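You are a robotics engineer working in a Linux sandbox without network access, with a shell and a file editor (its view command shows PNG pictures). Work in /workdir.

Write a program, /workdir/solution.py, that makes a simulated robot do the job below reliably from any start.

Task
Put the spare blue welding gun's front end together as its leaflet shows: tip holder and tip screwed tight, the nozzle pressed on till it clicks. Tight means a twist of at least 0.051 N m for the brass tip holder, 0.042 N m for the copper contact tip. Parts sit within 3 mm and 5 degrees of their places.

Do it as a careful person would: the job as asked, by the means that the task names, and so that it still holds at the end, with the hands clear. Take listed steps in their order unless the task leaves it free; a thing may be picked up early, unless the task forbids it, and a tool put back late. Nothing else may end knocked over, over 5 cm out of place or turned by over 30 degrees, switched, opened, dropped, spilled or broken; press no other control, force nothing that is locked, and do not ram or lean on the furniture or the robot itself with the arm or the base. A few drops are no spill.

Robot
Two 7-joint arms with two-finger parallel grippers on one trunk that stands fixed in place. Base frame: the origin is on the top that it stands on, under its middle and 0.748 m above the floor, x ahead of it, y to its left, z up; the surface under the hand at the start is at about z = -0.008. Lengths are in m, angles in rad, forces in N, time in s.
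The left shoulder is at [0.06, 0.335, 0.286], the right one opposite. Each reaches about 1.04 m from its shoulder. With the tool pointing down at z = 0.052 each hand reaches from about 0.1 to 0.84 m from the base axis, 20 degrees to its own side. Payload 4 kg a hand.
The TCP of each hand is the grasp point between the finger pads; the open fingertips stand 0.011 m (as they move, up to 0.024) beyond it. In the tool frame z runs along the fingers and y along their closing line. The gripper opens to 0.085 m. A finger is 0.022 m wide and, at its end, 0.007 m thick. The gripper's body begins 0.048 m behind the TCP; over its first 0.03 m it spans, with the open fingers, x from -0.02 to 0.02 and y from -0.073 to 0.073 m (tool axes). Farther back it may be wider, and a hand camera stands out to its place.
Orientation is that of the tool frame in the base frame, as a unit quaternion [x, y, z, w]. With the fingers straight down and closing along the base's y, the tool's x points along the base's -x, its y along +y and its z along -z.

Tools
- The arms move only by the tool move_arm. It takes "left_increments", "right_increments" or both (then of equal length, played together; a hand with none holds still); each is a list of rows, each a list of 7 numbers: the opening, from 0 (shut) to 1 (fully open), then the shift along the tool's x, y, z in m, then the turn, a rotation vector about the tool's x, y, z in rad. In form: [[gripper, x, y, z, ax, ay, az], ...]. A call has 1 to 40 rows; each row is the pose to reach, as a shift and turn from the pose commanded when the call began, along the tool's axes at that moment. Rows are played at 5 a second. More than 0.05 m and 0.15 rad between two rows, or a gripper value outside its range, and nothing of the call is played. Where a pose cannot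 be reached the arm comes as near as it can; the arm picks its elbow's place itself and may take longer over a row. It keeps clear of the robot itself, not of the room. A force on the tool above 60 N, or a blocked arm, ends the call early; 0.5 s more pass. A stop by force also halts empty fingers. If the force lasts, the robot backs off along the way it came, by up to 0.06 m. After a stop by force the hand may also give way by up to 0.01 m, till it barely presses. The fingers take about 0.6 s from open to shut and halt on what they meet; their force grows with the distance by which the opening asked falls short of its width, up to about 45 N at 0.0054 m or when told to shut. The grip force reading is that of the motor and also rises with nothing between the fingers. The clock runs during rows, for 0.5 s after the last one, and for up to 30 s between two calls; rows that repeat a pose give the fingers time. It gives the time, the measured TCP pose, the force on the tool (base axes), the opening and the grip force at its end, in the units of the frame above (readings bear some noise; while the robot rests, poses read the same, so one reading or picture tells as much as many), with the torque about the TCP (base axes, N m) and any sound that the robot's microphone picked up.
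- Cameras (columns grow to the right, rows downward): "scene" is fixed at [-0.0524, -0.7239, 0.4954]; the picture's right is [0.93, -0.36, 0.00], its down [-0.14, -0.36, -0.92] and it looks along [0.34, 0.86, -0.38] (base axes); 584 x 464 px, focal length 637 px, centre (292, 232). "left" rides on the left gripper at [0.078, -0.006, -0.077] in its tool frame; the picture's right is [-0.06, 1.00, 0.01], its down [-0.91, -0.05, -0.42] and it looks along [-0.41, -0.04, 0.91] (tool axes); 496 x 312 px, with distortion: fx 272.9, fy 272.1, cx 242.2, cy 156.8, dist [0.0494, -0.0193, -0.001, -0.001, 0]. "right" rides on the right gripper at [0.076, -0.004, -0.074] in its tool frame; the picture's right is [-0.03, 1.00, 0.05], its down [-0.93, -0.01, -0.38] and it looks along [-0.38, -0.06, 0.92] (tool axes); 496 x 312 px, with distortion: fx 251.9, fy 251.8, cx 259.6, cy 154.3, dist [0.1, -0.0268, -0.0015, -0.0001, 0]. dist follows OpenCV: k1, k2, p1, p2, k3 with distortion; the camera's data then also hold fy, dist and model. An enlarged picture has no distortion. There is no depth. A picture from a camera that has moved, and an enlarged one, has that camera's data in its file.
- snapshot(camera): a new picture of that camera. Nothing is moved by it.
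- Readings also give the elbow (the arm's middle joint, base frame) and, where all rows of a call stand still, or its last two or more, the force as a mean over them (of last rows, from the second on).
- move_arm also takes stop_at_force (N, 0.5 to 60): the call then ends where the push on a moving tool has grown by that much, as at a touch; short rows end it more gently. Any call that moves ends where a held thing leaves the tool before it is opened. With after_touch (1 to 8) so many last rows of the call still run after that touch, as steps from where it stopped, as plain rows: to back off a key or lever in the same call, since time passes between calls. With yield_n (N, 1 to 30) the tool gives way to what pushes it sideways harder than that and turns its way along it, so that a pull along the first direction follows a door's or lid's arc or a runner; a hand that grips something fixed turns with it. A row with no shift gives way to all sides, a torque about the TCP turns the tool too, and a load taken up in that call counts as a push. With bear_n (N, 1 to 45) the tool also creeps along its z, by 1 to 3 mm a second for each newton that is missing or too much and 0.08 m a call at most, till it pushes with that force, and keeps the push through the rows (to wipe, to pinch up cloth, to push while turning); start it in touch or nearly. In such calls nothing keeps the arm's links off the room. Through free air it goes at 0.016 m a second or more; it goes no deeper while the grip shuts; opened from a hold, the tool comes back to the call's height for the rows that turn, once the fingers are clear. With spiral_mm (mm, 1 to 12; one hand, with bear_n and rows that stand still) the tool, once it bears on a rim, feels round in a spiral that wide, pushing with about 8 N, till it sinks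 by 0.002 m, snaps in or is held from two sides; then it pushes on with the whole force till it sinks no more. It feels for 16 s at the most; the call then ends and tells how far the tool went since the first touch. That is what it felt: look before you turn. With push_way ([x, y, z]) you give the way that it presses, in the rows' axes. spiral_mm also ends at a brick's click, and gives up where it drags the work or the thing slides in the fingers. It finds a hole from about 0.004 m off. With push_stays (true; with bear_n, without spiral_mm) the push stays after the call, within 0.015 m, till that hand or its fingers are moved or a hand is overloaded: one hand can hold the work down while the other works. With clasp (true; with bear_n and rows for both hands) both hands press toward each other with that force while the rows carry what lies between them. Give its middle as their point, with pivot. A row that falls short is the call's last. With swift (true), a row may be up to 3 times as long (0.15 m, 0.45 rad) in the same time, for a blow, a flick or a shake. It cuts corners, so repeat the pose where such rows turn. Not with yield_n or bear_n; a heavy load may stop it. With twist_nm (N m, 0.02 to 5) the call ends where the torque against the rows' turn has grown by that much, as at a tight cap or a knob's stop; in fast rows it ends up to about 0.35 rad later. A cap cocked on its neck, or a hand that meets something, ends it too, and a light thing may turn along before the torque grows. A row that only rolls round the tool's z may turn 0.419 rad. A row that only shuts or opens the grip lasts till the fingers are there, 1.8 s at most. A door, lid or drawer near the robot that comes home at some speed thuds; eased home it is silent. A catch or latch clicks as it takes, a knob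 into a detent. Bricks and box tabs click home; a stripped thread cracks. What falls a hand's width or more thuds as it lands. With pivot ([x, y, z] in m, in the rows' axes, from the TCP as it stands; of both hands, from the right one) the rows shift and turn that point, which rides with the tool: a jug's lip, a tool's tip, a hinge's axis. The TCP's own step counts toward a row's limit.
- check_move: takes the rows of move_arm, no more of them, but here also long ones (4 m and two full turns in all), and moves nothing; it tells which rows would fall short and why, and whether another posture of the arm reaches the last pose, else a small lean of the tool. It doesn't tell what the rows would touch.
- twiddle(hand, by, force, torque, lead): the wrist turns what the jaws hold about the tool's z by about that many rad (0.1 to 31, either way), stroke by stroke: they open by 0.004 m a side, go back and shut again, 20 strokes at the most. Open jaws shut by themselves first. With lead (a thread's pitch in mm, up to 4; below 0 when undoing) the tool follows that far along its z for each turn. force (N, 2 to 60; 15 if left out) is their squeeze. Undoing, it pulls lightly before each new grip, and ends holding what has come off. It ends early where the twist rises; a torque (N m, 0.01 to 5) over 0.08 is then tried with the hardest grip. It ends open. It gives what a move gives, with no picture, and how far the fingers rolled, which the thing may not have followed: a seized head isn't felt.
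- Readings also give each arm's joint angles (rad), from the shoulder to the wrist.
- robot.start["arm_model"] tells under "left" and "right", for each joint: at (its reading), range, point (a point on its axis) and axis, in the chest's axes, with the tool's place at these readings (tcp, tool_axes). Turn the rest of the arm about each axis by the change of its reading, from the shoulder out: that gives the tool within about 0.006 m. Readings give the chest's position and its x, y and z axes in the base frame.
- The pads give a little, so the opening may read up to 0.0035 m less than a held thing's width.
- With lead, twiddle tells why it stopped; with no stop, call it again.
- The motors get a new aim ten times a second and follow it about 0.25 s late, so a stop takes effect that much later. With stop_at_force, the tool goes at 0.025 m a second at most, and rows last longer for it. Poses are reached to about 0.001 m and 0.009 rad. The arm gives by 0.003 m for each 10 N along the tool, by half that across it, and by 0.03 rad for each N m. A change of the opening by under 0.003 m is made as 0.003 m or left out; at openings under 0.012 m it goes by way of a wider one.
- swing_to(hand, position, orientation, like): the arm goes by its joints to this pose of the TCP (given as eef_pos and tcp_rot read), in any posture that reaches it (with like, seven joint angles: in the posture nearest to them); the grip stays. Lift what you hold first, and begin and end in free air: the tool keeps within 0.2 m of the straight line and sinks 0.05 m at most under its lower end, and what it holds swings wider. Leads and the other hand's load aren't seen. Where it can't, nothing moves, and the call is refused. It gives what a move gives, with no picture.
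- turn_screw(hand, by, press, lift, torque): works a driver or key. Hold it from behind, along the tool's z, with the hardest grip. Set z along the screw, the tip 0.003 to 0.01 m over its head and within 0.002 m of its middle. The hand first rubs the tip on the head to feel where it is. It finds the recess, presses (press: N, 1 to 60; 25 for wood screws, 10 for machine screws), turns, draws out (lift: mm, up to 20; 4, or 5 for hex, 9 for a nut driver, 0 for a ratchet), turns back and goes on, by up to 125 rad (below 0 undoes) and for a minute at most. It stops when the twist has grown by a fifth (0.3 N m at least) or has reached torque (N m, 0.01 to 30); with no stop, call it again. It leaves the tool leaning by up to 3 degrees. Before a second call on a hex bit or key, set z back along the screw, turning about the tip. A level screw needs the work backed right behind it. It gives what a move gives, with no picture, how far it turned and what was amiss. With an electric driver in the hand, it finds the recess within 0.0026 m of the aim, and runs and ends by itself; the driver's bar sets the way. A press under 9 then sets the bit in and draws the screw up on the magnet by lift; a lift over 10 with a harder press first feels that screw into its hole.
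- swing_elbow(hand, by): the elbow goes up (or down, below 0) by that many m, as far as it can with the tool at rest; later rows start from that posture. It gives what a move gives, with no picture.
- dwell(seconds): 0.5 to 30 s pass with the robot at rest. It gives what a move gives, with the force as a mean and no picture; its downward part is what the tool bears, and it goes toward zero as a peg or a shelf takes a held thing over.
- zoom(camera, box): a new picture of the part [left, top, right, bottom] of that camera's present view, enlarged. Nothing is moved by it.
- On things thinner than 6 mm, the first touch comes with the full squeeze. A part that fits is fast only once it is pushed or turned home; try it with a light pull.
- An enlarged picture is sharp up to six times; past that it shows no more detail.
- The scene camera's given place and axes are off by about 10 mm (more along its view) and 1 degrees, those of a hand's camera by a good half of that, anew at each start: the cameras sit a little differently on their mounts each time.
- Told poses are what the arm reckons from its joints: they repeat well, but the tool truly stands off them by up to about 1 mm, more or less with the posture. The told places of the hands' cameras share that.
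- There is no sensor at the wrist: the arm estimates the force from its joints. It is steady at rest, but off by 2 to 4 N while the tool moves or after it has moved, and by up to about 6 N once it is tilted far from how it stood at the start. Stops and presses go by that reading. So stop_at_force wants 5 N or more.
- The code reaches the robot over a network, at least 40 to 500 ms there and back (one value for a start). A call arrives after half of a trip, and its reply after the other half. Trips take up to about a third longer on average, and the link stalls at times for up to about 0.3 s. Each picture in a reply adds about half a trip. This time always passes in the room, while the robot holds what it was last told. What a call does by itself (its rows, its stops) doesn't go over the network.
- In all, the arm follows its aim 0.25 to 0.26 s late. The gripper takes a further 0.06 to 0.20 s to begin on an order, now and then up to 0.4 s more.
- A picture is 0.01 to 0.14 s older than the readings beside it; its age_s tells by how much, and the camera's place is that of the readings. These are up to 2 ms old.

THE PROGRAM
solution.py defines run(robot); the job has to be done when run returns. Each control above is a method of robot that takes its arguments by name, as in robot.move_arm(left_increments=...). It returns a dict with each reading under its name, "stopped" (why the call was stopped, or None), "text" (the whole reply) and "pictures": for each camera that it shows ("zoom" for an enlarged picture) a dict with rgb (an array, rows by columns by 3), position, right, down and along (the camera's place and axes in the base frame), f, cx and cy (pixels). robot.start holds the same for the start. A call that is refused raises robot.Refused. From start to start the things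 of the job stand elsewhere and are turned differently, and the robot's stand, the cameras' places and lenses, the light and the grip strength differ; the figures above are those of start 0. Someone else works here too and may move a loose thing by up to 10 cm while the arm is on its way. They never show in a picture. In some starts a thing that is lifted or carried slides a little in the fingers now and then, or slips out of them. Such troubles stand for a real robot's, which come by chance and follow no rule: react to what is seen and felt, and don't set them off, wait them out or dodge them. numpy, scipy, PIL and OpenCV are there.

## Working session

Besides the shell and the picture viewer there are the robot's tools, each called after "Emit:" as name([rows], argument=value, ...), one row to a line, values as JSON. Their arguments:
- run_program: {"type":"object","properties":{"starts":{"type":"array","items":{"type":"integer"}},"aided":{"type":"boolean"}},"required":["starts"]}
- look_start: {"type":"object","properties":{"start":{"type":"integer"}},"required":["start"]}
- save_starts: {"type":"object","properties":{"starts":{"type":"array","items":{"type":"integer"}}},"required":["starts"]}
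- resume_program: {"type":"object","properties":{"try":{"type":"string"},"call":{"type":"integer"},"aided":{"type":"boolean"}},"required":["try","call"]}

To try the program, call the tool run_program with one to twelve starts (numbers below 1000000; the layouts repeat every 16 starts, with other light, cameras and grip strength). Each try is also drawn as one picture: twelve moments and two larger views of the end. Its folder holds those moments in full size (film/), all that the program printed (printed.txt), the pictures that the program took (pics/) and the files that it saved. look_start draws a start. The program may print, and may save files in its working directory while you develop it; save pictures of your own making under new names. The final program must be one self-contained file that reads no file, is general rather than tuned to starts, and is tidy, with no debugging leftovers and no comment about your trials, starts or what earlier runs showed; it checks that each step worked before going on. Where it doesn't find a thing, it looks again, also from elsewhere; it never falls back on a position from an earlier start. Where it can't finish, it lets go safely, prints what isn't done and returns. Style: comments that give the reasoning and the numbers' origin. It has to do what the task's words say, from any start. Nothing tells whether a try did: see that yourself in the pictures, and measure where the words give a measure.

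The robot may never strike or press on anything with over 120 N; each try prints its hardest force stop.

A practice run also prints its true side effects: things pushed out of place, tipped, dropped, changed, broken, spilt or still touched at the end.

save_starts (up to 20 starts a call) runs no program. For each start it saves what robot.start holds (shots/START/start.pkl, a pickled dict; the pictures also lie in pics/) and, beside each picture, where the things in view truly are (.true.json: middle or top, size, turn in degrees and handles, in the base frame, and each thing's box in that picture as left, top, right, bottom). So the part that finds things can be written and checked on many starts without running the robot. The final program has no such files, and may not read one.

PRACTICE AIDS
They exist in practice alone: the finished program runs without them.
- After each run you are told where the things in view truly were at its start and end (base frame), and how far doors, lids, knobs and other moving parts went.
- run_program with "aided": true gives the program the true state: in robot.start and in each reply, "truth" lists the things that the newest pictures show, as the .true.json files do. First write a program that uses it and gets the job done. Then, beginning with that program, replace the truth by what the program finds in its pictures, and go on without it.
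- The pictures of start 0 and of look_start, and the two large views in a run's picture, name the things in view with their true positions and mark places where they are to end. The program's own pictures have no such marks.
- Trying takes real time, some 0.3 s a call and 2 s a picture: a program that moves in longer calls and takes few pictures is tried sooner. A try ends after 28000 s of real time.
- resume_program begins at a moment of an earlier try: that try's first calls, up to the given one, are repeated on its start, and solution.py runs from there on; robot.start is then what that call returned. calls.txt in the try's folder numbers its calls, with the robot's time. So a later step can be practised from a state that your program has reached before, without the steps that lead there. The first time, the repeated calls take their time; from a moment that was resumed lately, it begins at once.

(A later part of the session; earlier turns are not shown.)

```bash
cd /workdir && cat src/p1_base.py src/p2_kit.py
```

```text
"""Assemble the front end of the spare welding gun."""
import itertools
from dataclasses import dataclass, replace
from functools import cached_property

import cv2
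import numpy as np
from scipy import ndimage
from scipy.spatial import ConvexHull, cKDTree
from scipy.spatial.transform import Rotation

MM = 1e-3
AHEAD, _, UP = np.eye(3)


class Trouble(Exception):
    """A step did not work out; the text says what was seen or felt."""


class Lost(Trouble):
    """The part isn't where it was taken to be; place is where to look for it first."""

    def __init__(self, text, place):
        super().__init__(text)
        self.place = place


# ---------------------------------------------------------------- geometry

def unit(v):
    return v / np.maximum(np.linalg.norm(v, axis=-1, keepdims=True), 1e-12)


def turn(vector):
    return Rotation.from_rotvec(vector).as_matrix()


def turn_vector(matrix):
    return Rotation.from_matrix(matrix).as_rotvec()


def heading(angle):
    """Level unit vector(s) at this azimuth."""
    angle = np.asarray(angle, float)
    return np.stack([np.cos(angle), np.sin(angle), 0 * angle], -1)


def azimuth_of(v):
    return np.arctan2(v[1], v[0])


def angle_between(a, b):
    return np.arccos(np.clip(unit(a) @ unit(b), -1, 1))


def frame_round(axis):
    """Some right-handed frame whose z is the axis."""
    x = unit(np.cross([0, 1.0, 0] if abs(axis[2]) > 0.9 else UP, axis))
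    return np.c_[x, np.cross(axis, x), axis]


def axes_near(axis, reach, step):
    """The axis tilted by up to reach to all sides."""
    return turn(grid(span(reach, step), span(reach, step), [0]) @ frame_round(axis).T) @ axis


def tool_frame(azimuth, lean=0.0):
    """Fingers down, the camera's side toward azimuth; lean > 0 lifts that side."""
    return turn(UP * azimuth) @ turn([0, -lean, 0]) @ np.diag([1.0, -1.0, -1.0])


def grid(*ranges):
    """All combinations of the given values, one per row."""
    return np.stack(np.meshgrid(*ranges, indexing='ij'), -1).reshape(-1, len(ranges)).astype(float)


def span(reach, step):
    """Values from -reach to reach that include zero."""
    count = int(round(reach / step))
    return np.arange(-count, count + 1) * step


def sample(image, uv):
    """Bilinear look-up at any array of pixel places; zero outside the image."""
    flat = np.nan_to_num(np.asarray(uv, np.float32).reshape(-1, 2), nan=-9.0)
    rows = np.vstack([flat, np.zeros((-len(flat) % 1024 or 1024, 2), np.float32)])
    values = cv2.remap(image, rows.reshape(-1, 1024, 2), None, cv2.INTER_LINEAR)
    return values.reshape(-1, *image.shape[2:])[:len(flat)].reshape(*np.shape(uv)[:-1], *image.shape[2:])


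@dataclass(frozen=True)
class Pose:
    """Where a turned part is: the middle of its lower end, and its axis from there."""
    foot: np.ndarray
    axis: np.ndarray

    def at(self, height):
        return self.foot + self.axis * height

    def seen_from(self, position, rotation):
        return Pose((self.foot - position) @ rotation, self.axis @ rotation)

    def carried_by(self, position, rotation):
        return Pose(position + rotation @ self.foot, rotation @ self.axis)


class Solid:
    """A turned body, given by (radius, height) corners of its outside and of its bore."""

    def __init__(self, outer, bore=(), scale=MM):
        self.outer = np.array(outer, float) * scale
        self.bore = np.array(bore, float).reshape(-1, 2) * scale
        self.radius = self.outer[:, 0].max()
        self.height = self.outer[-1, 1]
        self.tilt_step = min(0.15, 5 * MM / self.height)    # for searches; it moves its ends by 2.5 mm at most

    def scaled(self, factor):
        return Solid(self.outer, self.bore, factor)

    def radius_at(self, height):
        return np.interp(height, self.outer[:, 1], self.outer[:, 0], left=0, right=0)

    def _hides(self, points, eye):
        steps = np.r_[np.arange(0.3, 4, 0.3), np.arange(4, 60, 1.5)] * MM
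        ray = points[:, None] + steps[None, :, None] * unit(eye - points)[:, None]
        r, z, skin = np.hypot(ray[..., 0], ray[..., 1]), ray[..., 2], 0.03 * MM
        inside = (r < self.radius_at(z) - skin) & (z > self.outer[0, 1] + skin) & (z < self.height - skin)
        if len(self.bore):
            inside &= r > np.interp(z, self.bore[:, 1], self.bore[:, 0], left=0, right=0) + skin
        return inside.any(1)

    def outline(self, eye, step=0.6 * MM):
        """Points and tangents of the rims and flanks that an eye sees, all in the body's frame."""
        points, tangents = [], []
        for corners in (self.outer, self.bore):
            ways = unit(np.diff(corners, axis=0))
            for k, (r, z) in enumerate(corners):
                out = heading(np.linspace(0, 2 * np.pi, int(2 * np.pi * r / step) + 1, endpoint=False))
                if 0 < k < len(ways) and ways[k - 1] @ ways[k] > 0.97:
                    # A gentle bend makes an edge only where it is seen at a slant.
                    out = out[np.abs(out @ unit(eye - UP * z)) < 0.6]
                points.append(out * r + UP * z)
                tangents.append(np.cross(UP, out))
        for (r0, z0), (r1, z1) in zip(self.outer, self.outer[1:]):
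            slope = (r1 - r0) / max(z1 - z0, 1e-9)
            graze = (r0 + slope * (eye[2] - z0)) / max(np.hypot(*eye[:2]), 1e-9)
            if z1 - z0 > 1.6 * MM and abs(graze) < 1:
                rise = np.arange(step / 2, z1 - z0, step)[:, None]
                for out in heading(azimuth_of(eye) + np.array([-1, 1]) * np.arccos(graze)):
                    points.append(out * (r0 + slope * rise) + UP * (z0 + rise))
                    tangents.append(np.tile(out * slope + UP, (len(rise), 1)))
        points, tangents = np.vstack(points), np.vstack(tangents)
        shown = ~self._hides(points, eye)
        return points[shown], tangents[shown]

    def placed_outline(self, pose, eye):
        frame = frame_round(pose.axis)
        points, tangents = self.outline((eye - pose.foot) @ frame)
        return pose.foot + points @ frame.T, tangents @ frame.T

    def wall(self, pose):
        """Points in the middle of the wall: from any side, the picture shows the body's colour there."""
        heights = np.linspace(0.25, 0.95, 5) * self.height
        inner = np.interp(heights, self.bore[:, 1], self.bore[:, 0]) if len(self.bore) else 0
        radii = (self.radius_at(heights) + inner) / 2
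        points = radii[:, None, None] * heading(np.arange(12) * np.pi / 6) + heights[:, None, None] * UP
        return pose.foot + points.reshape(-1, 3) @ frame_round(pose.axis).T

    def crown(self, pose):
        """Points on the side of a ring that faces up."""
        if pose.axis[2] < 0.7:
            return pose.at(np.linspace(0.15, 0.85, 24)[:, None] * self.height) + UP * self.radius
        circle = heading(np.arange(24) * np.pi / 12) @ frame_round(pose.axis).T
        return pose.at(self.height) + circle * (self.outer[-1, 0] + self.bore[-1, 0]) / 2

    def middle_height(self, rise):
        """How high its middle is when it rests on a floor and its axis has this upward part."""
        return (self.outer[:, 0] * np.sqrt(max(1 - rise ** 2, 0)) - (self.outer[:, 1] - self.height / 2) * rise).max()

    @cached_property
    def templates(self):
        """Outline points and tangents for eyes over +x, every 5 degrees from the axis.

        Each has 64 points, spread evenly as that eye sees them and sorted round the middle.
        """
        table = []
        for angle in np.radians(np.arange(2.5, 180, 5)):
            middle, facing = UP * self.height / 2, turn([0, angle, 0])
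            points, tangents = self.outline(middle + 0.3 * facing[:, 2])
            flat = (points - middle) @ facing[:, :2]
            gaps = np.where(np.linalg.norm(tangents @ facing[:, :2], axis=1) > 0.3, np.inf, 0)
            picked = []
            for _ in range(64):
                picked.append(gaps.argmax())
                gaps = np.minimum(gaps, np.linalg.norm(flat - flat[picked[-1]], axis=1))
            picked.sort(key=lambda index: azimuth_of(flat[index]))
            table.append((points[picked], tangents[picked]))
        return np.array(table, np.float32)


# ---------------------------------------------------------------- pictures

class View:
    """An undistorted picture with its camera's pose."""

    def __init__(self, picture, position, rotation, grey):
        self.rgb, self.grey = picture['rgb'], grey
        self.f, self.centre = picture['f'], np.array([picture['cx'], picture['cy']]) - 0.5
        self.size = np.array(self.rgb.shape[1::-1])
        self.position, self.rotation = position, rotation
        self._fields = {}

    def cut(self, row):
        self.rgb = self.rgb[:int(row)]
        self.size[1] = len(self.rgb)

    @cached_property
    def tints(self):
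        """Lightness, redness and yellowness: logarithms, against the grey of the finger pads."""
        logs = np.log(cv2.GaussianBlur(self.rgb.astype(np.float32), (0, 0), 1.0) / self.grey + 0.08)
        return (logs @ np.array([[1 / 3, 1 / 3, 1 / 3], [1, -1, 0], [0, 1, -1]]).T).astype(np.float32)

    @cached_property
    def slopes(self):
        """Gradients of brightness and two colour differences, in units of the picture's grain."""
        mix = np.array([[1 / 3, 1 / 3, 1 / 3], [1, -1, 0], [0.5, 0.5, -1]], np.float32)
        image = cv2.GaussianBlur(self.rgb.astype(np.float32) @ mix.T, (0, 0), 1.0)
        gx, gy = cv2.Sobel(image, -1, 1, 0) / 8, cv2.Sobel(image, -1, 0, 1) / 8
        fine = gx - cv2.GaussianBlur(gx, (0, 0), 3.0)
        grain = np.maximum(1.48 * np.median(np.abs(fine), axis=(0, 1)), [0.35, 0.2, 0.2]).astype(np.float32)
        return gx / grain, gy / grain

    def edge_field(self, blur):
        """Edge direction as a doubled angle; its length nears 1 on any edge well over the grain."""
        blur = max(0.5, round(2 * blur) / 2)
        if blur not in self._fields:
            gx, gy = self.slopes
            xx, yy, xy = (cv2.GaussianBlur((a * b).sum(2), (0, 0), 0.6) for a, b in ((gx, gx), (gy, gy), (gx, gy)))
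            # Dividing by the strongest edge nearby keeps the ridge of a glaring edge as thin as any other.
            level = cv2.dilate(xx + yy, np.ones((5, 5), np.uint8)) + 30
            field = cv2.GaussianBlur(np.dstack([xx - yy, 2 * xy]) / level[..., None], (0, 0), blur)
            self._fields[blur] = field * np.float32(np.hypot(1.1, blur) / 1.1)
        return self._fields[blur]

    def project(self, points):
        seen = (points - self.position) @ self.rotation
        return self.centre + self.f * seen[..., :2] / np.maximum(seen[..., 2:], 1e-3)

    def shows(self, points, margin=0.0):
        uv = self.project(points)
        return ((uv > margin) & (uv < self.size - 1 - margin)).all(-1)

    def rays(self, uv):
        uv = np.asarray(uv, float)
        return np.concatenate([(uv - self.centre) / self.f, np.ones_like(uv[..., :1])], -1) @ self.rotation.T

    def on_level(self, uv, z):
        """Where the rays of these pixels meet the level plane at z."""
        rays = self.rays(uv)
        return self.position + rays * ((z - self.position[2]) / np.minimum(rays[..., 2], -1e-3))[..., None]

    def pixels_per_metre(self, point):
        return self.f / max((point - self.position) @ self.rotation[:, 2], 0.02)

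    def normals(self, points, tangents):
        along = unit(self.project(points + 1e-4 * tangents) - self.project(points))
        return np.stack([-along[..., 1], along[..., 0]], -1)

    def agreement(self, uv, normals, blur):
        """For each pixel place: about 1 on an edge with that normal, 0 on none, -1 on one across it."""
        field = sample(self.edge_field(blur), uv)
        nx, ny = normals[..., 0], normals[..., 1]
        return np.clip(field[..., 0] * (nx * nx - ny * ny) + field[..., 1] * 2 * nx * ny, -1, 1)

    def nearest_edges(self, uv, normals, reach):
        """Distance along each normal to the likeliest edge within about reach pixels, and its weight."""
        steps = np.arange(-np.ceil(reach) - 1, np.ceil(reach) + 1.1, 0.5)
        places = uv[:, None] + steps[None, :, None] * normals[:, None]
        gx, gy = (sample(slope, places) for slope in self.slopes)
        nx, ny = normals[:, None, :1], normals[:, None, 1:]
        across = np.linalg.norm(gx * nx + gy * ny, axis=2)
        along = np.linalg.norm(gy * nx - gx * ny, axis=2)
        middle = across[:, 2:-2]
        peak = (middle >= across[:, 1:-3]) & (middle > across[:, 3:-1])
        peak &= (middle > 4) & (middle > 1.5 * along[:, 2:-2])
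        merit = peak * np.sqrt(middle) * np.exp(-(steps[2:-2] / reach) ** 2)
        row, best = np.arange(len(uv)), merit.argmax(1) + 2
        before, top, after = (across[row, best + k] for k in (-2, 0, 2))
        offset = steps[best] + np.clip(0.5 * (after - before) / np.maximum(2 * top - before - after, 1e-6), -0.5, 0.5)
        return offset, peak.any(1) * np.minimum(top / 15, 1)


def in_all(views, points, margin):
    return np.all([view.shows(points, margin) for view in views], 0)


def outline_scores(solid, view, feet, axes, slack):
    """How well the picture's edges follow the solid at many poses at once (0 to 1); slack is in m."""
    axes = np.broadcast_to(axes, feet.shape)
    toward = unit(view.position - feet - axes * solid.height / 2)
    side = unit(np.cross(axes, toward))
    frames = (np.stack([np.cross(side, axes), side, axes], 1) @ view.rotation).astype(np.float32)
    origins = ((feet - view.position) @ view.rotation).astype(np.float32)
    bins = np.minimum(np.degrees(np.arccos(np.clip((toward * axes).sum(1), -1, 1))) // 5, 35).astype(int)
    blur = slack * view.pixels_per_metre(feet.mean(0))
    scores = []
    for k in range(0, len(feet), 2000):
        batch = slice(k, k + 2000)
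        points = solid.templates[bins[batch], 0] @ frames[batch] + origins[batch, None]
        tangents = solid.templates[bins[batch], 1] @ frames[batch]
        flat = points[..., :2] / np.maximum(points[..., 2:], 1e-3)
        along = unit(tangents[..., :2] - flat * tangents[..., 2:])
        normals = np.stack([-along[..., 1], along[..., 0]], -1)
        sectors = view.agreement(view.centre + view.f * flat, normals, blur).reshape(-1, 8, 8).mean(2)
        # A thing that is there has edges all round; a chance fit has them on one or two sides.
        scores.append(sectors.mean(1) - 0.5 * sectors.std(1))
    return np.concatenate(scores)


def best_pose(solid, views, middles, axes, slack):
    """Of all these middles with all these axes, the pose whose outline fits the views best, and its score."""
    axes, middles = np.repeat(axes, len(middles), 0), np.tile(middles, (len(axes), 1))
    feet = middles - axes * solid.height / 2
    scores = np.mean([outline_scores(solid, view, feet, axes, slack) for view in views], 0)
    best = scores.argmax()
    return Pose(feet[best], axes[best]), float(scores[best])


def peaks(places, scores, apart, count):
    """Indices of the highest scores whose places lie that far apart."""
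    scores, picked = np.array(scores, float), []
    while len(picked) < count and len(scores) and scores.max() > -np.inf:
        picked.append(scores.argmax())
        scores[np.linalg.norm((places - places[picked[-1]])[:, :2], axis=1) < apart] = -np.inf
    return picked


def fit_edges(outline_of, views, spread, reaches):
    """Robust least squares of a model's outline on the pictures' edges.

    outline_of(x, view) gives the outline's points and tangents for parameters x, and a function that
    moves these points by a small change of x. x starts at zero and is held there as loosely as spread
    says. reaches (m) are the search widths of the rounds. Gives x and the share of the outline that
    lies on edges.
    """
    spread = np.array(spread, float)
    x = np.zeros(len(spread))
    for reach in reaches:
        stiffness, pull, supports = np.eye(len(x)), -x / spread, []
        for view in views:
            points, tangents, moved = outline_of(x, view)
            uv, normals = view.project(points), view.normals(points, tangents)
            pixels = max(reach * view.pixels_per_metre(points.mean(0)), 1.5)
            offset, weight = view.nearest_edges(uv, normals, pixels)
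            shown = max(view.shows(points, 2).sum(), len(points) / 5)
            supports.append(np.sum((weight > 0) & (np.abs(offset) < 0.6 * pixels)) / shown)
            # Neighbouring points err alike, so ten of them count as one measurement good to a pixel.
            weight = 0.1 * weight / (1 + (3 * offset / pixels) ** 2) * 10 / pixels
            rates = np.array([((view.project(moved(step)) - uv) * normals).sum(1) * 1e3
                              for step in np.diag(spread) * 1e-3])
            stiffness += (rates * weight) @ rates.T
            pull += (rates * weight) @ offset
        x = x + np.linalg.solve(stiffness, pull) * spread
    return x, float(np.mean(supports))


FINE = np.array([1.0, 0.7, 0.5, 0.35, 0.25, 0.2, 0.2]) * MM


def fit_solid(solid, views, pose, shift=(3 * MM,) * 3, tilt=1e-6, size=1e-6, above=-1.0, flanks=True):
    """Refine a pose on the edges. Gives the pose, the size factor and the share of outline found.

    shift, tilt and size say how free each is. Only the outline above that height on the solid counts,
    and without flanks only its rims.
    """
    sideways = frame_round(pose.axis)[:, :2]

    def pose_of(x):
        axis = turn(sideways @ x[3:5]) @ pose.axis
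        return Pose(pose.at(solid.height / 2) + x[:3] - axis * solid.height / 2 * (1 + x[5]), axis)

    def outline_of(x, view):
        points, tangents = solid.scaled(1 + x[5]).placed_outline(pose_of(x), view.position)
        counted = ((points - pose_of(x).foot) @ pose.axis > above) & (flanks | (np.abs(tangents @ pose.axis) < 0.5))
        points, tangents = points[counted], tangents[counted]
        arms = points - pose.at(solid.height / 2) - x[:3]
        return points, tangents, lambda d: points + d[:3] + np.cross(sideways @ d[3:5], arms) + d[5] * arms

    x, support = fit_edges(outline_of, views, [*shift, tilt, tilt, size], FINE)
    return pose_of(x), 1 + x[5], support


# ---------------------------------------------------------------- the kit
# Profiles are in mm, measured in enlarged pictures. The whole kit comes a few percent larger or
# smaller; that one factor is measured on the gun's neck. Heights on the gun count from its flange.

NECK = Solid([(12.43, -4), (12.43, 0), (5.92, 0), (5.92, 38.8), (4.7, 40.3), (3.93, 40.3), (3.93, 47.4), (3, 49)])
FLANGE_HEIGHT = 115.4 * MM
BOARD_SIDE, BOARD_HEIGHT, PLATE_HEIGHT = 150 * MM, 14 * MM, 5 * MM
PEG, MIDDLE_PEG, PEG_PITCH = Solid([(5, 0), (5, 6)]), Solid([(3.4, 0), (3.4, 6)]), 50 * MM


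def ring(outer, bore, height):
    return Solid([(outer - 0.4, 0), (outer, 0.4), (outer, height - 0.4), (outer - 0.4, height)],
                 [(bore + 0.8, 0), (bore, 0.8), (bore, height - 0.8), (bore + 0.8, height)])


@dataclass(frozen=True, eq=False)
class Part:
    name: str
    solid: Solid
    colour: tuple          # ranges of its lightness, redness and yellowness; see View.tints
    seat: float            # height of its foot on the gun when it is home
    flank: tuple           # the straight stretch of its side that the pads may hold
    keep: float = -9.0     # the pads stay above this height on it, clear of its collar and of the gun
    widest: tuple = ()     # a stretch that the pads may hold in any way, just to move it
    proud: float = 0.0     # how much higher than home it rests before it is screwed or pressed
    reversible: bool = False
    coiled: bool = False
    ceramic: bool = False
    polished: bool = False
    clicks: bool = False
    sunk: float = 0.0      # how deep it stands in the board
    pitch: float = 0.0     # of its thread, mm
    torque: float = 0.0    # to tighten it with, N m

    def scaled(self, factor):
        mm = factor * MM
        return replace(self, solid=self.solid.scaled(factor), seat=self.seat * mm, proud=self.proud * mm,
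                       flank=tuple(h * mm for h in self.flank), widest=tuple(h * mm for h in self.widest),
                       keep=self.keep * mm, sunk=self.sunk * mm)

    def floor(self, pose):
        """The height of what it rests on in this pose."""
        return skin(self.solid, pose)[:, 2].min() + self.sunk * (pose.axis[2] > 0.7)


# In the leaflet's order. The torques are twice the least that counts as tight, as the arm only
# estimates them; the holder gets the higher one, so that tightening the tip doesn't move it.
KIT = (
    Part('heat shield', ring(13.5, 6.4, 14), ((-1.3, 0.6), (-0.07, 0.05), (-0.16, 0.05)),
         seat=0, flank=(0.5, 13.5), reversible=True),
    Part('insulator', ring(9.5, 6.4, 12), ((-1.2, 0.6), (0.65, 1.4), (-0.25, 0.55)),
         seat=14, flank=(0.5, 11.5), reversible=True),
    Part('spring', Solid([(8.7, 0), (8.7, 13)], [(6.8, 0), (6.8, 13)]), ((-0.5, 0.9), (-0.04, 0.15), (-0.1, 0.17)),
         seat=26, flank=(0.5, 12.5), reversible=True, coiled=True),
    Part('tip holder', Solid([(9.5, 0), (9.5, 3.5), (9, 4), (6.4, 4), (6.4, 27), (5.45, 28)],
                             [(5, 0), (4.2, 0.8), (3.3, 27.3), (3.95, 28)]), ((-0.8, 1.7), (0, 0.38), (0.42, 1.8)),
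         seat=40.5, flank=(5, 26.5), keep=6.5, widest=(0, 3.5), proud=5.2, pitch=1.25, torque=0.11),
    Part('diffuser', ring(9.7, 7, 20), ((0.7, 2), (-0.05, 0.05), (-0.1, 0.07)),
         seat=44.5, flank=(0.5, 19.5), reversible=True, ceramic=True),
    Part('contact tip', Solid([(2.2, 0), (3, 0.8), (3, 7), (5, 7), (5, 25.7), (2.8, 31)]),
         ((-1.1, 1.2), (0.42, 1.1), (0.3, 2)),
         seat=61.4, flank=(8, 25.5), keep=8, widest=(7, 25.5), proud=3.7, sunk=7, pitch=1.0, torque=0.085),
    Part('nozzle', Solid([(12.5, 0), (12.5, 58.5), (9.25, 81)], [(10, 0), (10, 58), (7.25, 81)]),
         ((-0.9, 1.8), (-0.06, 0.38), (-0.12, 0.7)),
         seat=14, flank=(22, 58), keep=18, widest=(0.5, 40), proud=14.6, polished=True, clicks=True),
)


def stacked(base, part, height):
    """The outside of base with a part slipped over it, its foot at that height."""
    low, high = height + part.sunk, height + part.solid.height
    own = part.solid.outer[part.solid.outer[:, 1] >= part.sunk - 1e-6] + [0, height]
    corners = [base.outer[base.outer[:, 1] < low - 0.05 * MM], [[base.radius_at(low - 0.05 * MM), low]], own]
    if base.height > high + 0.5 * MM:
        corners += [[[base.radius_at(high + 0.05 * MM), high]], base.outer[base.outer[:, 1] > high + 0.05 * MM]]
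        bore = base.bore
    else:
        bore = part.solid.bore[-2:] + [0, height]
    corners = np.vstack(corners)
    return Solid(corners[corners[:, 0] > 0], bore, 1.0)
```

```bash
cd /workdir && cat src/p3_hand.py
```

```text
# ---------------------------------------------------------------- the hands
FULL_OPENING = 85 * MM
WRIST = 0.31    # from the TCP back to the joint that bends the wrist


def fingertip(width):
    """How far the fingertips stand beyond the TCP: they swing on 57 mm links, 24 mm out at the most."""
    return 24.2 * MM - 57.2 * MM + np.sqrt((57.2 * MM) ** 2 - (width / 2 - 5.75 * MM) ** 2)


def pad_outline(width):
    """The pads' straight edges that face the hand's camera, in the tool frame.

    The corners (mm from the inner face and from the fingertip) were measured in enlarged pictures:
    the grey flank's four sides, then the rubber's end and its far side.
    """
    flank = [(11.7, 1.53, -38.1), (11.44, 1.58, -3.8), (11.44, 6.64, -3.8), (11.7, 6.59, -38.1)]
    edges = [(flank[k - 1], flank[k], 24 if k % 2 else 12) for k in range(4)]
    edges += [((11.42, 0.02, -0.56), (-10.44, 0.02, -0.72), 16), ((-10.42, 0.02, -4), (-10.16, -0.03, -38.2), 24)]
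    points = np.vstack([a + np.linspace(0.12, 0.88, n)[:, None] * np.subtract(b, a) for a, b, n in edges])
    points = points * MM + [0, width / 2, fingertip(width)]
    tangents = np.vstack([np.tile(unit(np.subtract(b, a)), (n, 1)) for a, b, n in edges])
    return np.vstack([points, points * [1, -1, 1]]), np.vstack([tangents, tangents * [1, -1, 1]])


def told_camera(picture):
    left, _, right = np.linalg.svd(np.c_[picture['right'], picture['down'], picture['along']])
    return np.array(picture['position']), left @ right


class Link:
    """The robot, its latest readings, and the sounds that it has picked up."""

    def __init__(self, robot):
        self.robot, self.readings, self.sounds = robot, robot.start, ''

    def call(self, control, **arguments):
        try:
            self.readings = getattr(self.robot, control)(**arguments)
        except self.robot.Refused as refusal:
            raise Trouble(f'{control} was refused: {refusal}') from None
        self.sounds += str(self.readings.get('heard') or '')
        return self.readings


class Hand:
    """One arm with its gripper and camera."""

    def __init__(self, link, name):
        self.link, self.name = link, name
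        start = link.robot.start
        model, chest = start['arm_model'][name], np.array(start['chest axes'])
        self.rest, self.limits = np.array(model['at']), np.array(model['range'])
        self.joint_points = start['chest position'] + np.array(model['point']) @ chest
        self.joint_axes = unit(np.array(model['axis']) @ chest)
        self.rest_pose = (start['chest position'] + np.array(model['tcp']) @ chest,
                          (np.array(model['tool_axes']) @ chest).T)
        self.shoulder, self.denied = self.joint_points[1], []    # denied: poses that the arm failed to get to
        self.opening, self.aim, self.load, self.grey = self.width, self.pose, None, np.ones(3)
        self.lens = start['pictures'].get(name) or link.robot.snapshot(camera=name)['pictures'][name]
        position, rotation = self.pose
        eye, axes = told_camera(self.lens)
        self.told_mount = self.mount = ((eye - position) @ rotation, rotation.T @ axes)

    def reading(self, key):
        return np.array(self.link.readings[f'{self.name}_{key}'], float)

    @property
    def pose(self):
        return self.reading('eef_pos'), Rotation.from_quat(self.reading('tcp_rot')).as_matrix()

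    @property
    def width(self):
        return float(self.reading('width'))

    # -- kinematics

    def forward(self, joints):
        """The TCP's pose at these joint angles, and each joint's point and axis."""
        rotation, shift, points, axes = np.eye(3), np.zeros(3), [], []
        turns = turn(self.joint_axes * (joints - self.rest)[:, None])
        for point, axis, joint_turn in zip(self.joint_points, self.joint_axes, turns):
            points.append(rotation @ point + shift)
            axes.append(rotation @ axis)
            shift = shift + rotation @ (point - joint_turn @ point)
            rotation = rotation @ joint_turn
        return rotation @ self.rest_pose[0] + shift, rotation @ self.rest_pose[1], np.array(points), np.array(axes)

    def posture(self, position, rotation, margin=0.08, near=None):
        """Joint angles for a pose with the elbow straight up, or None where a joint nears its limit.

        Always taking this posture keeps the elbow off the bench, and makes the arm's own error,
        which changes with the posture, the same when it looks at a place and when it works there.
        near: the angles that the arm comes from. The last joint then stops short of its limit and
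        leaves the tool a little rolled; driven on against that limit, the arm would drop its elbow.
        """
        joints = near
        if near is None:
            wrist = position - WRIST * rotation[:, 2] - self.shoulder
            joints = np.array([azimuth_of(wrist) * self.joint_axes[0, 2], 0.4, 0, 1.7, 0, 1.0, 0])
            _, now, _, axes = self.forward(joints)
            joints[6] = np.arctan2(np.cross(now[:, 0], rotation[:, 0]) @ axes[6], now[:, 0] @ rotation[:, 0])
        for _ in range(30):
            place, now, points, axes = self.forward(joints)
            error = np.r_[position - place, 0.3 * turn_vector(rotation @ now.T)]
            if np.abs(error).max() < 0.2 * MM:
                if near is not None:
                    joints = np.r_[joints[:6], np.clip(joints[6], *0.98 * self.limits[6])]
                joints = (joints + np.pi) % (2 * np.pi) - np.pi
                inside = (joints > self.limits[:, 0] + margin) & (joints < self.limits[:, 1] - margin)
                return joints if inside.all() else None
            rates = np.r_[np.cross(axes, place - points).T, 0.3 * axes.T]
            rates[:, 2] = 0
            step = rates.T @ np.linalg.solve(rates @ rates.T + 1e-4 * np.eye(6), error)
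            joints = joints + step / max(1, 2 * np.abs(step).max())
        return None

    def boxes(self, width, between=0.0):
        """The hand's bulk in the tool frame, one box a row: x and y limits, front z, and the room wished.

        From the fingertips back: pads, their backing, inner links, knuckles, outer links, palm, the
        gripper's base, the box opposite the camera, the camera and the wrist (mm, from pictures).
        Every box runs back to the wrist joint, so it also covers the way in along the fingers.
        between is the width that stays free between the pads as they close.
        """
        half, inner, (x, y, z) = width / 2 / MM, between / 2 / MM, self.mount[0] / MM
        fingers = [(-11, 11, *sorted((side * inner, side * (half + thick))), front, wish)
                   for thick, front, wish in ((7, 24.2, 3), (13, 18, 4)) for side in (-1, 1)]
        even = [(20, half + 22, -6, 8), (14, half + 32, -14, 10), (20, half + 42, -27, 12), (21, 73, -42, 12),
                (40, 40, -96, 15)]
        odd = [(-54, 0, -35, 35, -78, 15), (0, x + 24, y - 20, y + 20, z + 3, 15), (-50, 80, -50, 50, -130, 20)]
        return np.array(fingers + [(-a, a, -b, b, front, wish) for a, b, front, wish in even] + odd) * MM

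    # -- motion

    def rows_to(self, position, rotation, step, hold):
        here, axes = self.aim
        change = np.r_[(position - here) @ axes, turn_vector(axes.T @ rotation)]
        count = max(1, np.linalg.norm(change[:3]) / step, np.linalg.norm(change[3:]) / 0.13)
        count = min(int(np.ceil(count)), 40 - hold)
        grip = float(np.clip(self.opening / FULL_OPENING, 0, 1))
        return [[grip, *(change * min(k / count, 1)).tolist()] for k in range(1, count + hold + 1)]

    def move(self, position=None, rotation=None, opening=None, step=25 * MM, hold=1, **options):
        """Go in a straight line. Rows count from the commanded pose, so that is what is kept track of."""
        position = self.aim[0] if position is None else np.array(position, float)
        rotation = self.aim[1] if rotation is None else rotation
        if opening is not None:
            self.opening = opening
        rows = self.rows_to(position, rotation, step, hold)
        reply = self.link.call('move_arm', **{f'{self.name}_increments': rows}, **options)
        strayed = np.linalg.norm(self.pose[0] - position) > 5 * MM
        self.aim = self.pose if reply['stopped'] or strayed or 'bear_n' in options else (position, rotation)
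        self.check_load()
        return reply

    def stages(self, first, last):
        """Postures that lead from the first to the last, so near each other that the tool goes almost straight.

        A plain swing would bulge far ahead, toward the wall; these are drawn back to where its ends are.
        """
        def front(joints):
            place, axes = self.forward(joints)[:2]
            return place[0] + max(-WRIST * axes[0, 2], 0)

        stages = np.linspace(first, last, int(np.abs(last - first)[:6].max() / 0.75) + 2)
        # Nearer than 0.45 m the hand would not get past its own shoulder.
        limit = max(front(first), front(last), 0.45)
        for joints in stages[1:-1]:
            place, axes = self.forward(joints)[:2]
            drawn = self.posture(place - AHEAD * max(front(joints) - limit, 0), axes, 0.0, joints)
            if drawn is not None and np.abs(drawn - joints).max() < 1.2:
                joints[:] = drawn
        return stages

    def swing(self, goal):
        """Go by the joints to these angles."""
        for joints in self.stages(self.reading('joint angles'), goal)[1:]:
            place, axes = self.forward(joints)[:2]
            reply = self.link.call('swing_to', hand=self.name, position=place.tolist(), like=joints.tolist(),
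                                   orientation=Rotation.from_matrix(axes).as_quat().tolist())
            self.aim = self.pose if reply['stopped'] else (place, axes)
            self.check_load()
            if np.linalg.norm(self.pose[0] - place) > 10 * MM:
                raise Trouble('the arm was stopped on its way')

    def check_load(self):
        if self.load and self.width < self.opening + 1.2 * MM:
            self.load = None
            raise Lost('it slipped out of the fingers', self.pose[0])

    # -- camera

    def camera_at(self, position, rotation):
        return position + rotation @ self.mount[0], rotation @ self.mount[1]

    def stand_off(self, target, rotation, distance, row=-0.2):
        """The TCP position from which the camera sees target, a little off its axis, away from the fingers."""
        eye, axes = self.camera_at(np.zeros(3), rotation)
        return target - eye - distance * axes @ unit(np.array([0, row, 1.0]))

    def look(self, target, reach, fingers=True):
        """A picture that shows at least reach (m) all round target, as far as the lens allows.

        Without fingers it is cut off where they begin.
        """
        eye, axes = self.camera_at(*self.pose)
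        seen, size = (target - eye) @ axes, np.array(self.lens['rgb'].shape[1::-1], float)
        half = size / 2 * np.clip(2 * reach * self.lens['f'] / seen[2] / size[1], 1 / 6, 1)
        middle = np.array([self.lens['cx'], self.lens['cy']]) + self.lens['f'] * seen[:2] / seen[2]
        middle = np.clip(middle, half, size - half)
        box = [*(middle - half).tolist(), *(middle + half).tolist()]
        picture = self.link.robot.zoom(camera=self.name, box=box)['pictures']['zoom']
        eye, axes = told_camera(picture)
        rotation = axes @ self.told_mount[1].T
        position = eye - rotation @ self.told_mount[0]
        view = View(picture, *self.camera_at(position, rotation), self.grey)
        if not fingers:
            view.cut(view.project(position + pad_outline(self.width)[0] @ rotation.T)[:, 1].min() - 0.025 * view.f)
        return view

    def calibrate(self):
        """Find the camera's true seat, and its colour cast, from its view of the grey finger pads.

        The told seat is off by a centimetre or two, but the parts have under a millimetre of play.
        Tells whether the pads' outline was found.
        """
        views = {}
        for width, reach in ((20 * MM, 30 * MM), (50 * MM, 34 * MM), (FULL_OPENING, 50 * MM)):
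            self.move(opening=width, hold=5)
            views[self.look(self.pose[0] + self.pose[1] @ [0.005, 0, 0.005], reach)] = self.width
        mount, support = fit_mount(views, self.told_mount)
        if support > 0.7:
            view, width = next(iter(views.items()))
            self.mount = view.position, view.rotation = mount
            flanks = grid([11 * MM], np.array([-1, 1]) * (width / 2 + 4 * MM), np.arange(-8, 18) * MM)
            self.grey = np.median(sample(view.rgb.astype(np.float32), view.project(flanks[view.shows(flanks)])), 0)
        return support > 0.7


def fit_mount(views, told):
    """The camera's pose in the tool frame that lays the pads' outline on these views (view: opening)."""
    eye, axes = told
    for shifts, blur in ((grid(span(30, 1.5), span(24, 1), span(48, 2)), 2.5),
                         (grid(span(5, 0.5), span(1, 0.25), span(10, 0.5)), 1.0)):
        eyes, total = eye + shifts * MM, 0
        for view, width in views.items():
            view.position, view.rotation = eye, axes
            points, tangents = (a[::4] for a in pad_outline(width))
            uv = view.project(points + (eye - eyes)[:, None])
            total = total + view.agreement(uv, view.normals(points, tangents), blur).mean(1)
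        eye = eyes[total.argmax()]
    for view in views:
        view.position = eye

    def outline_of(x, view):
        points, tangents = (a @ turn(x[3:]).T for a in pad_outline(views[view]))
        return points + x[:3], tangents, lambda d: points + x[:3] + d[:3] + np.cross(d[3:], points)

    x, support = fit_edges(outline_of, views, [5 * MM] * 3 + [0.03] * 3, FINE)
    return ((eye - x[:3]) @ turn(x[3:]), turn(x[3:]).T @ axes), support
```

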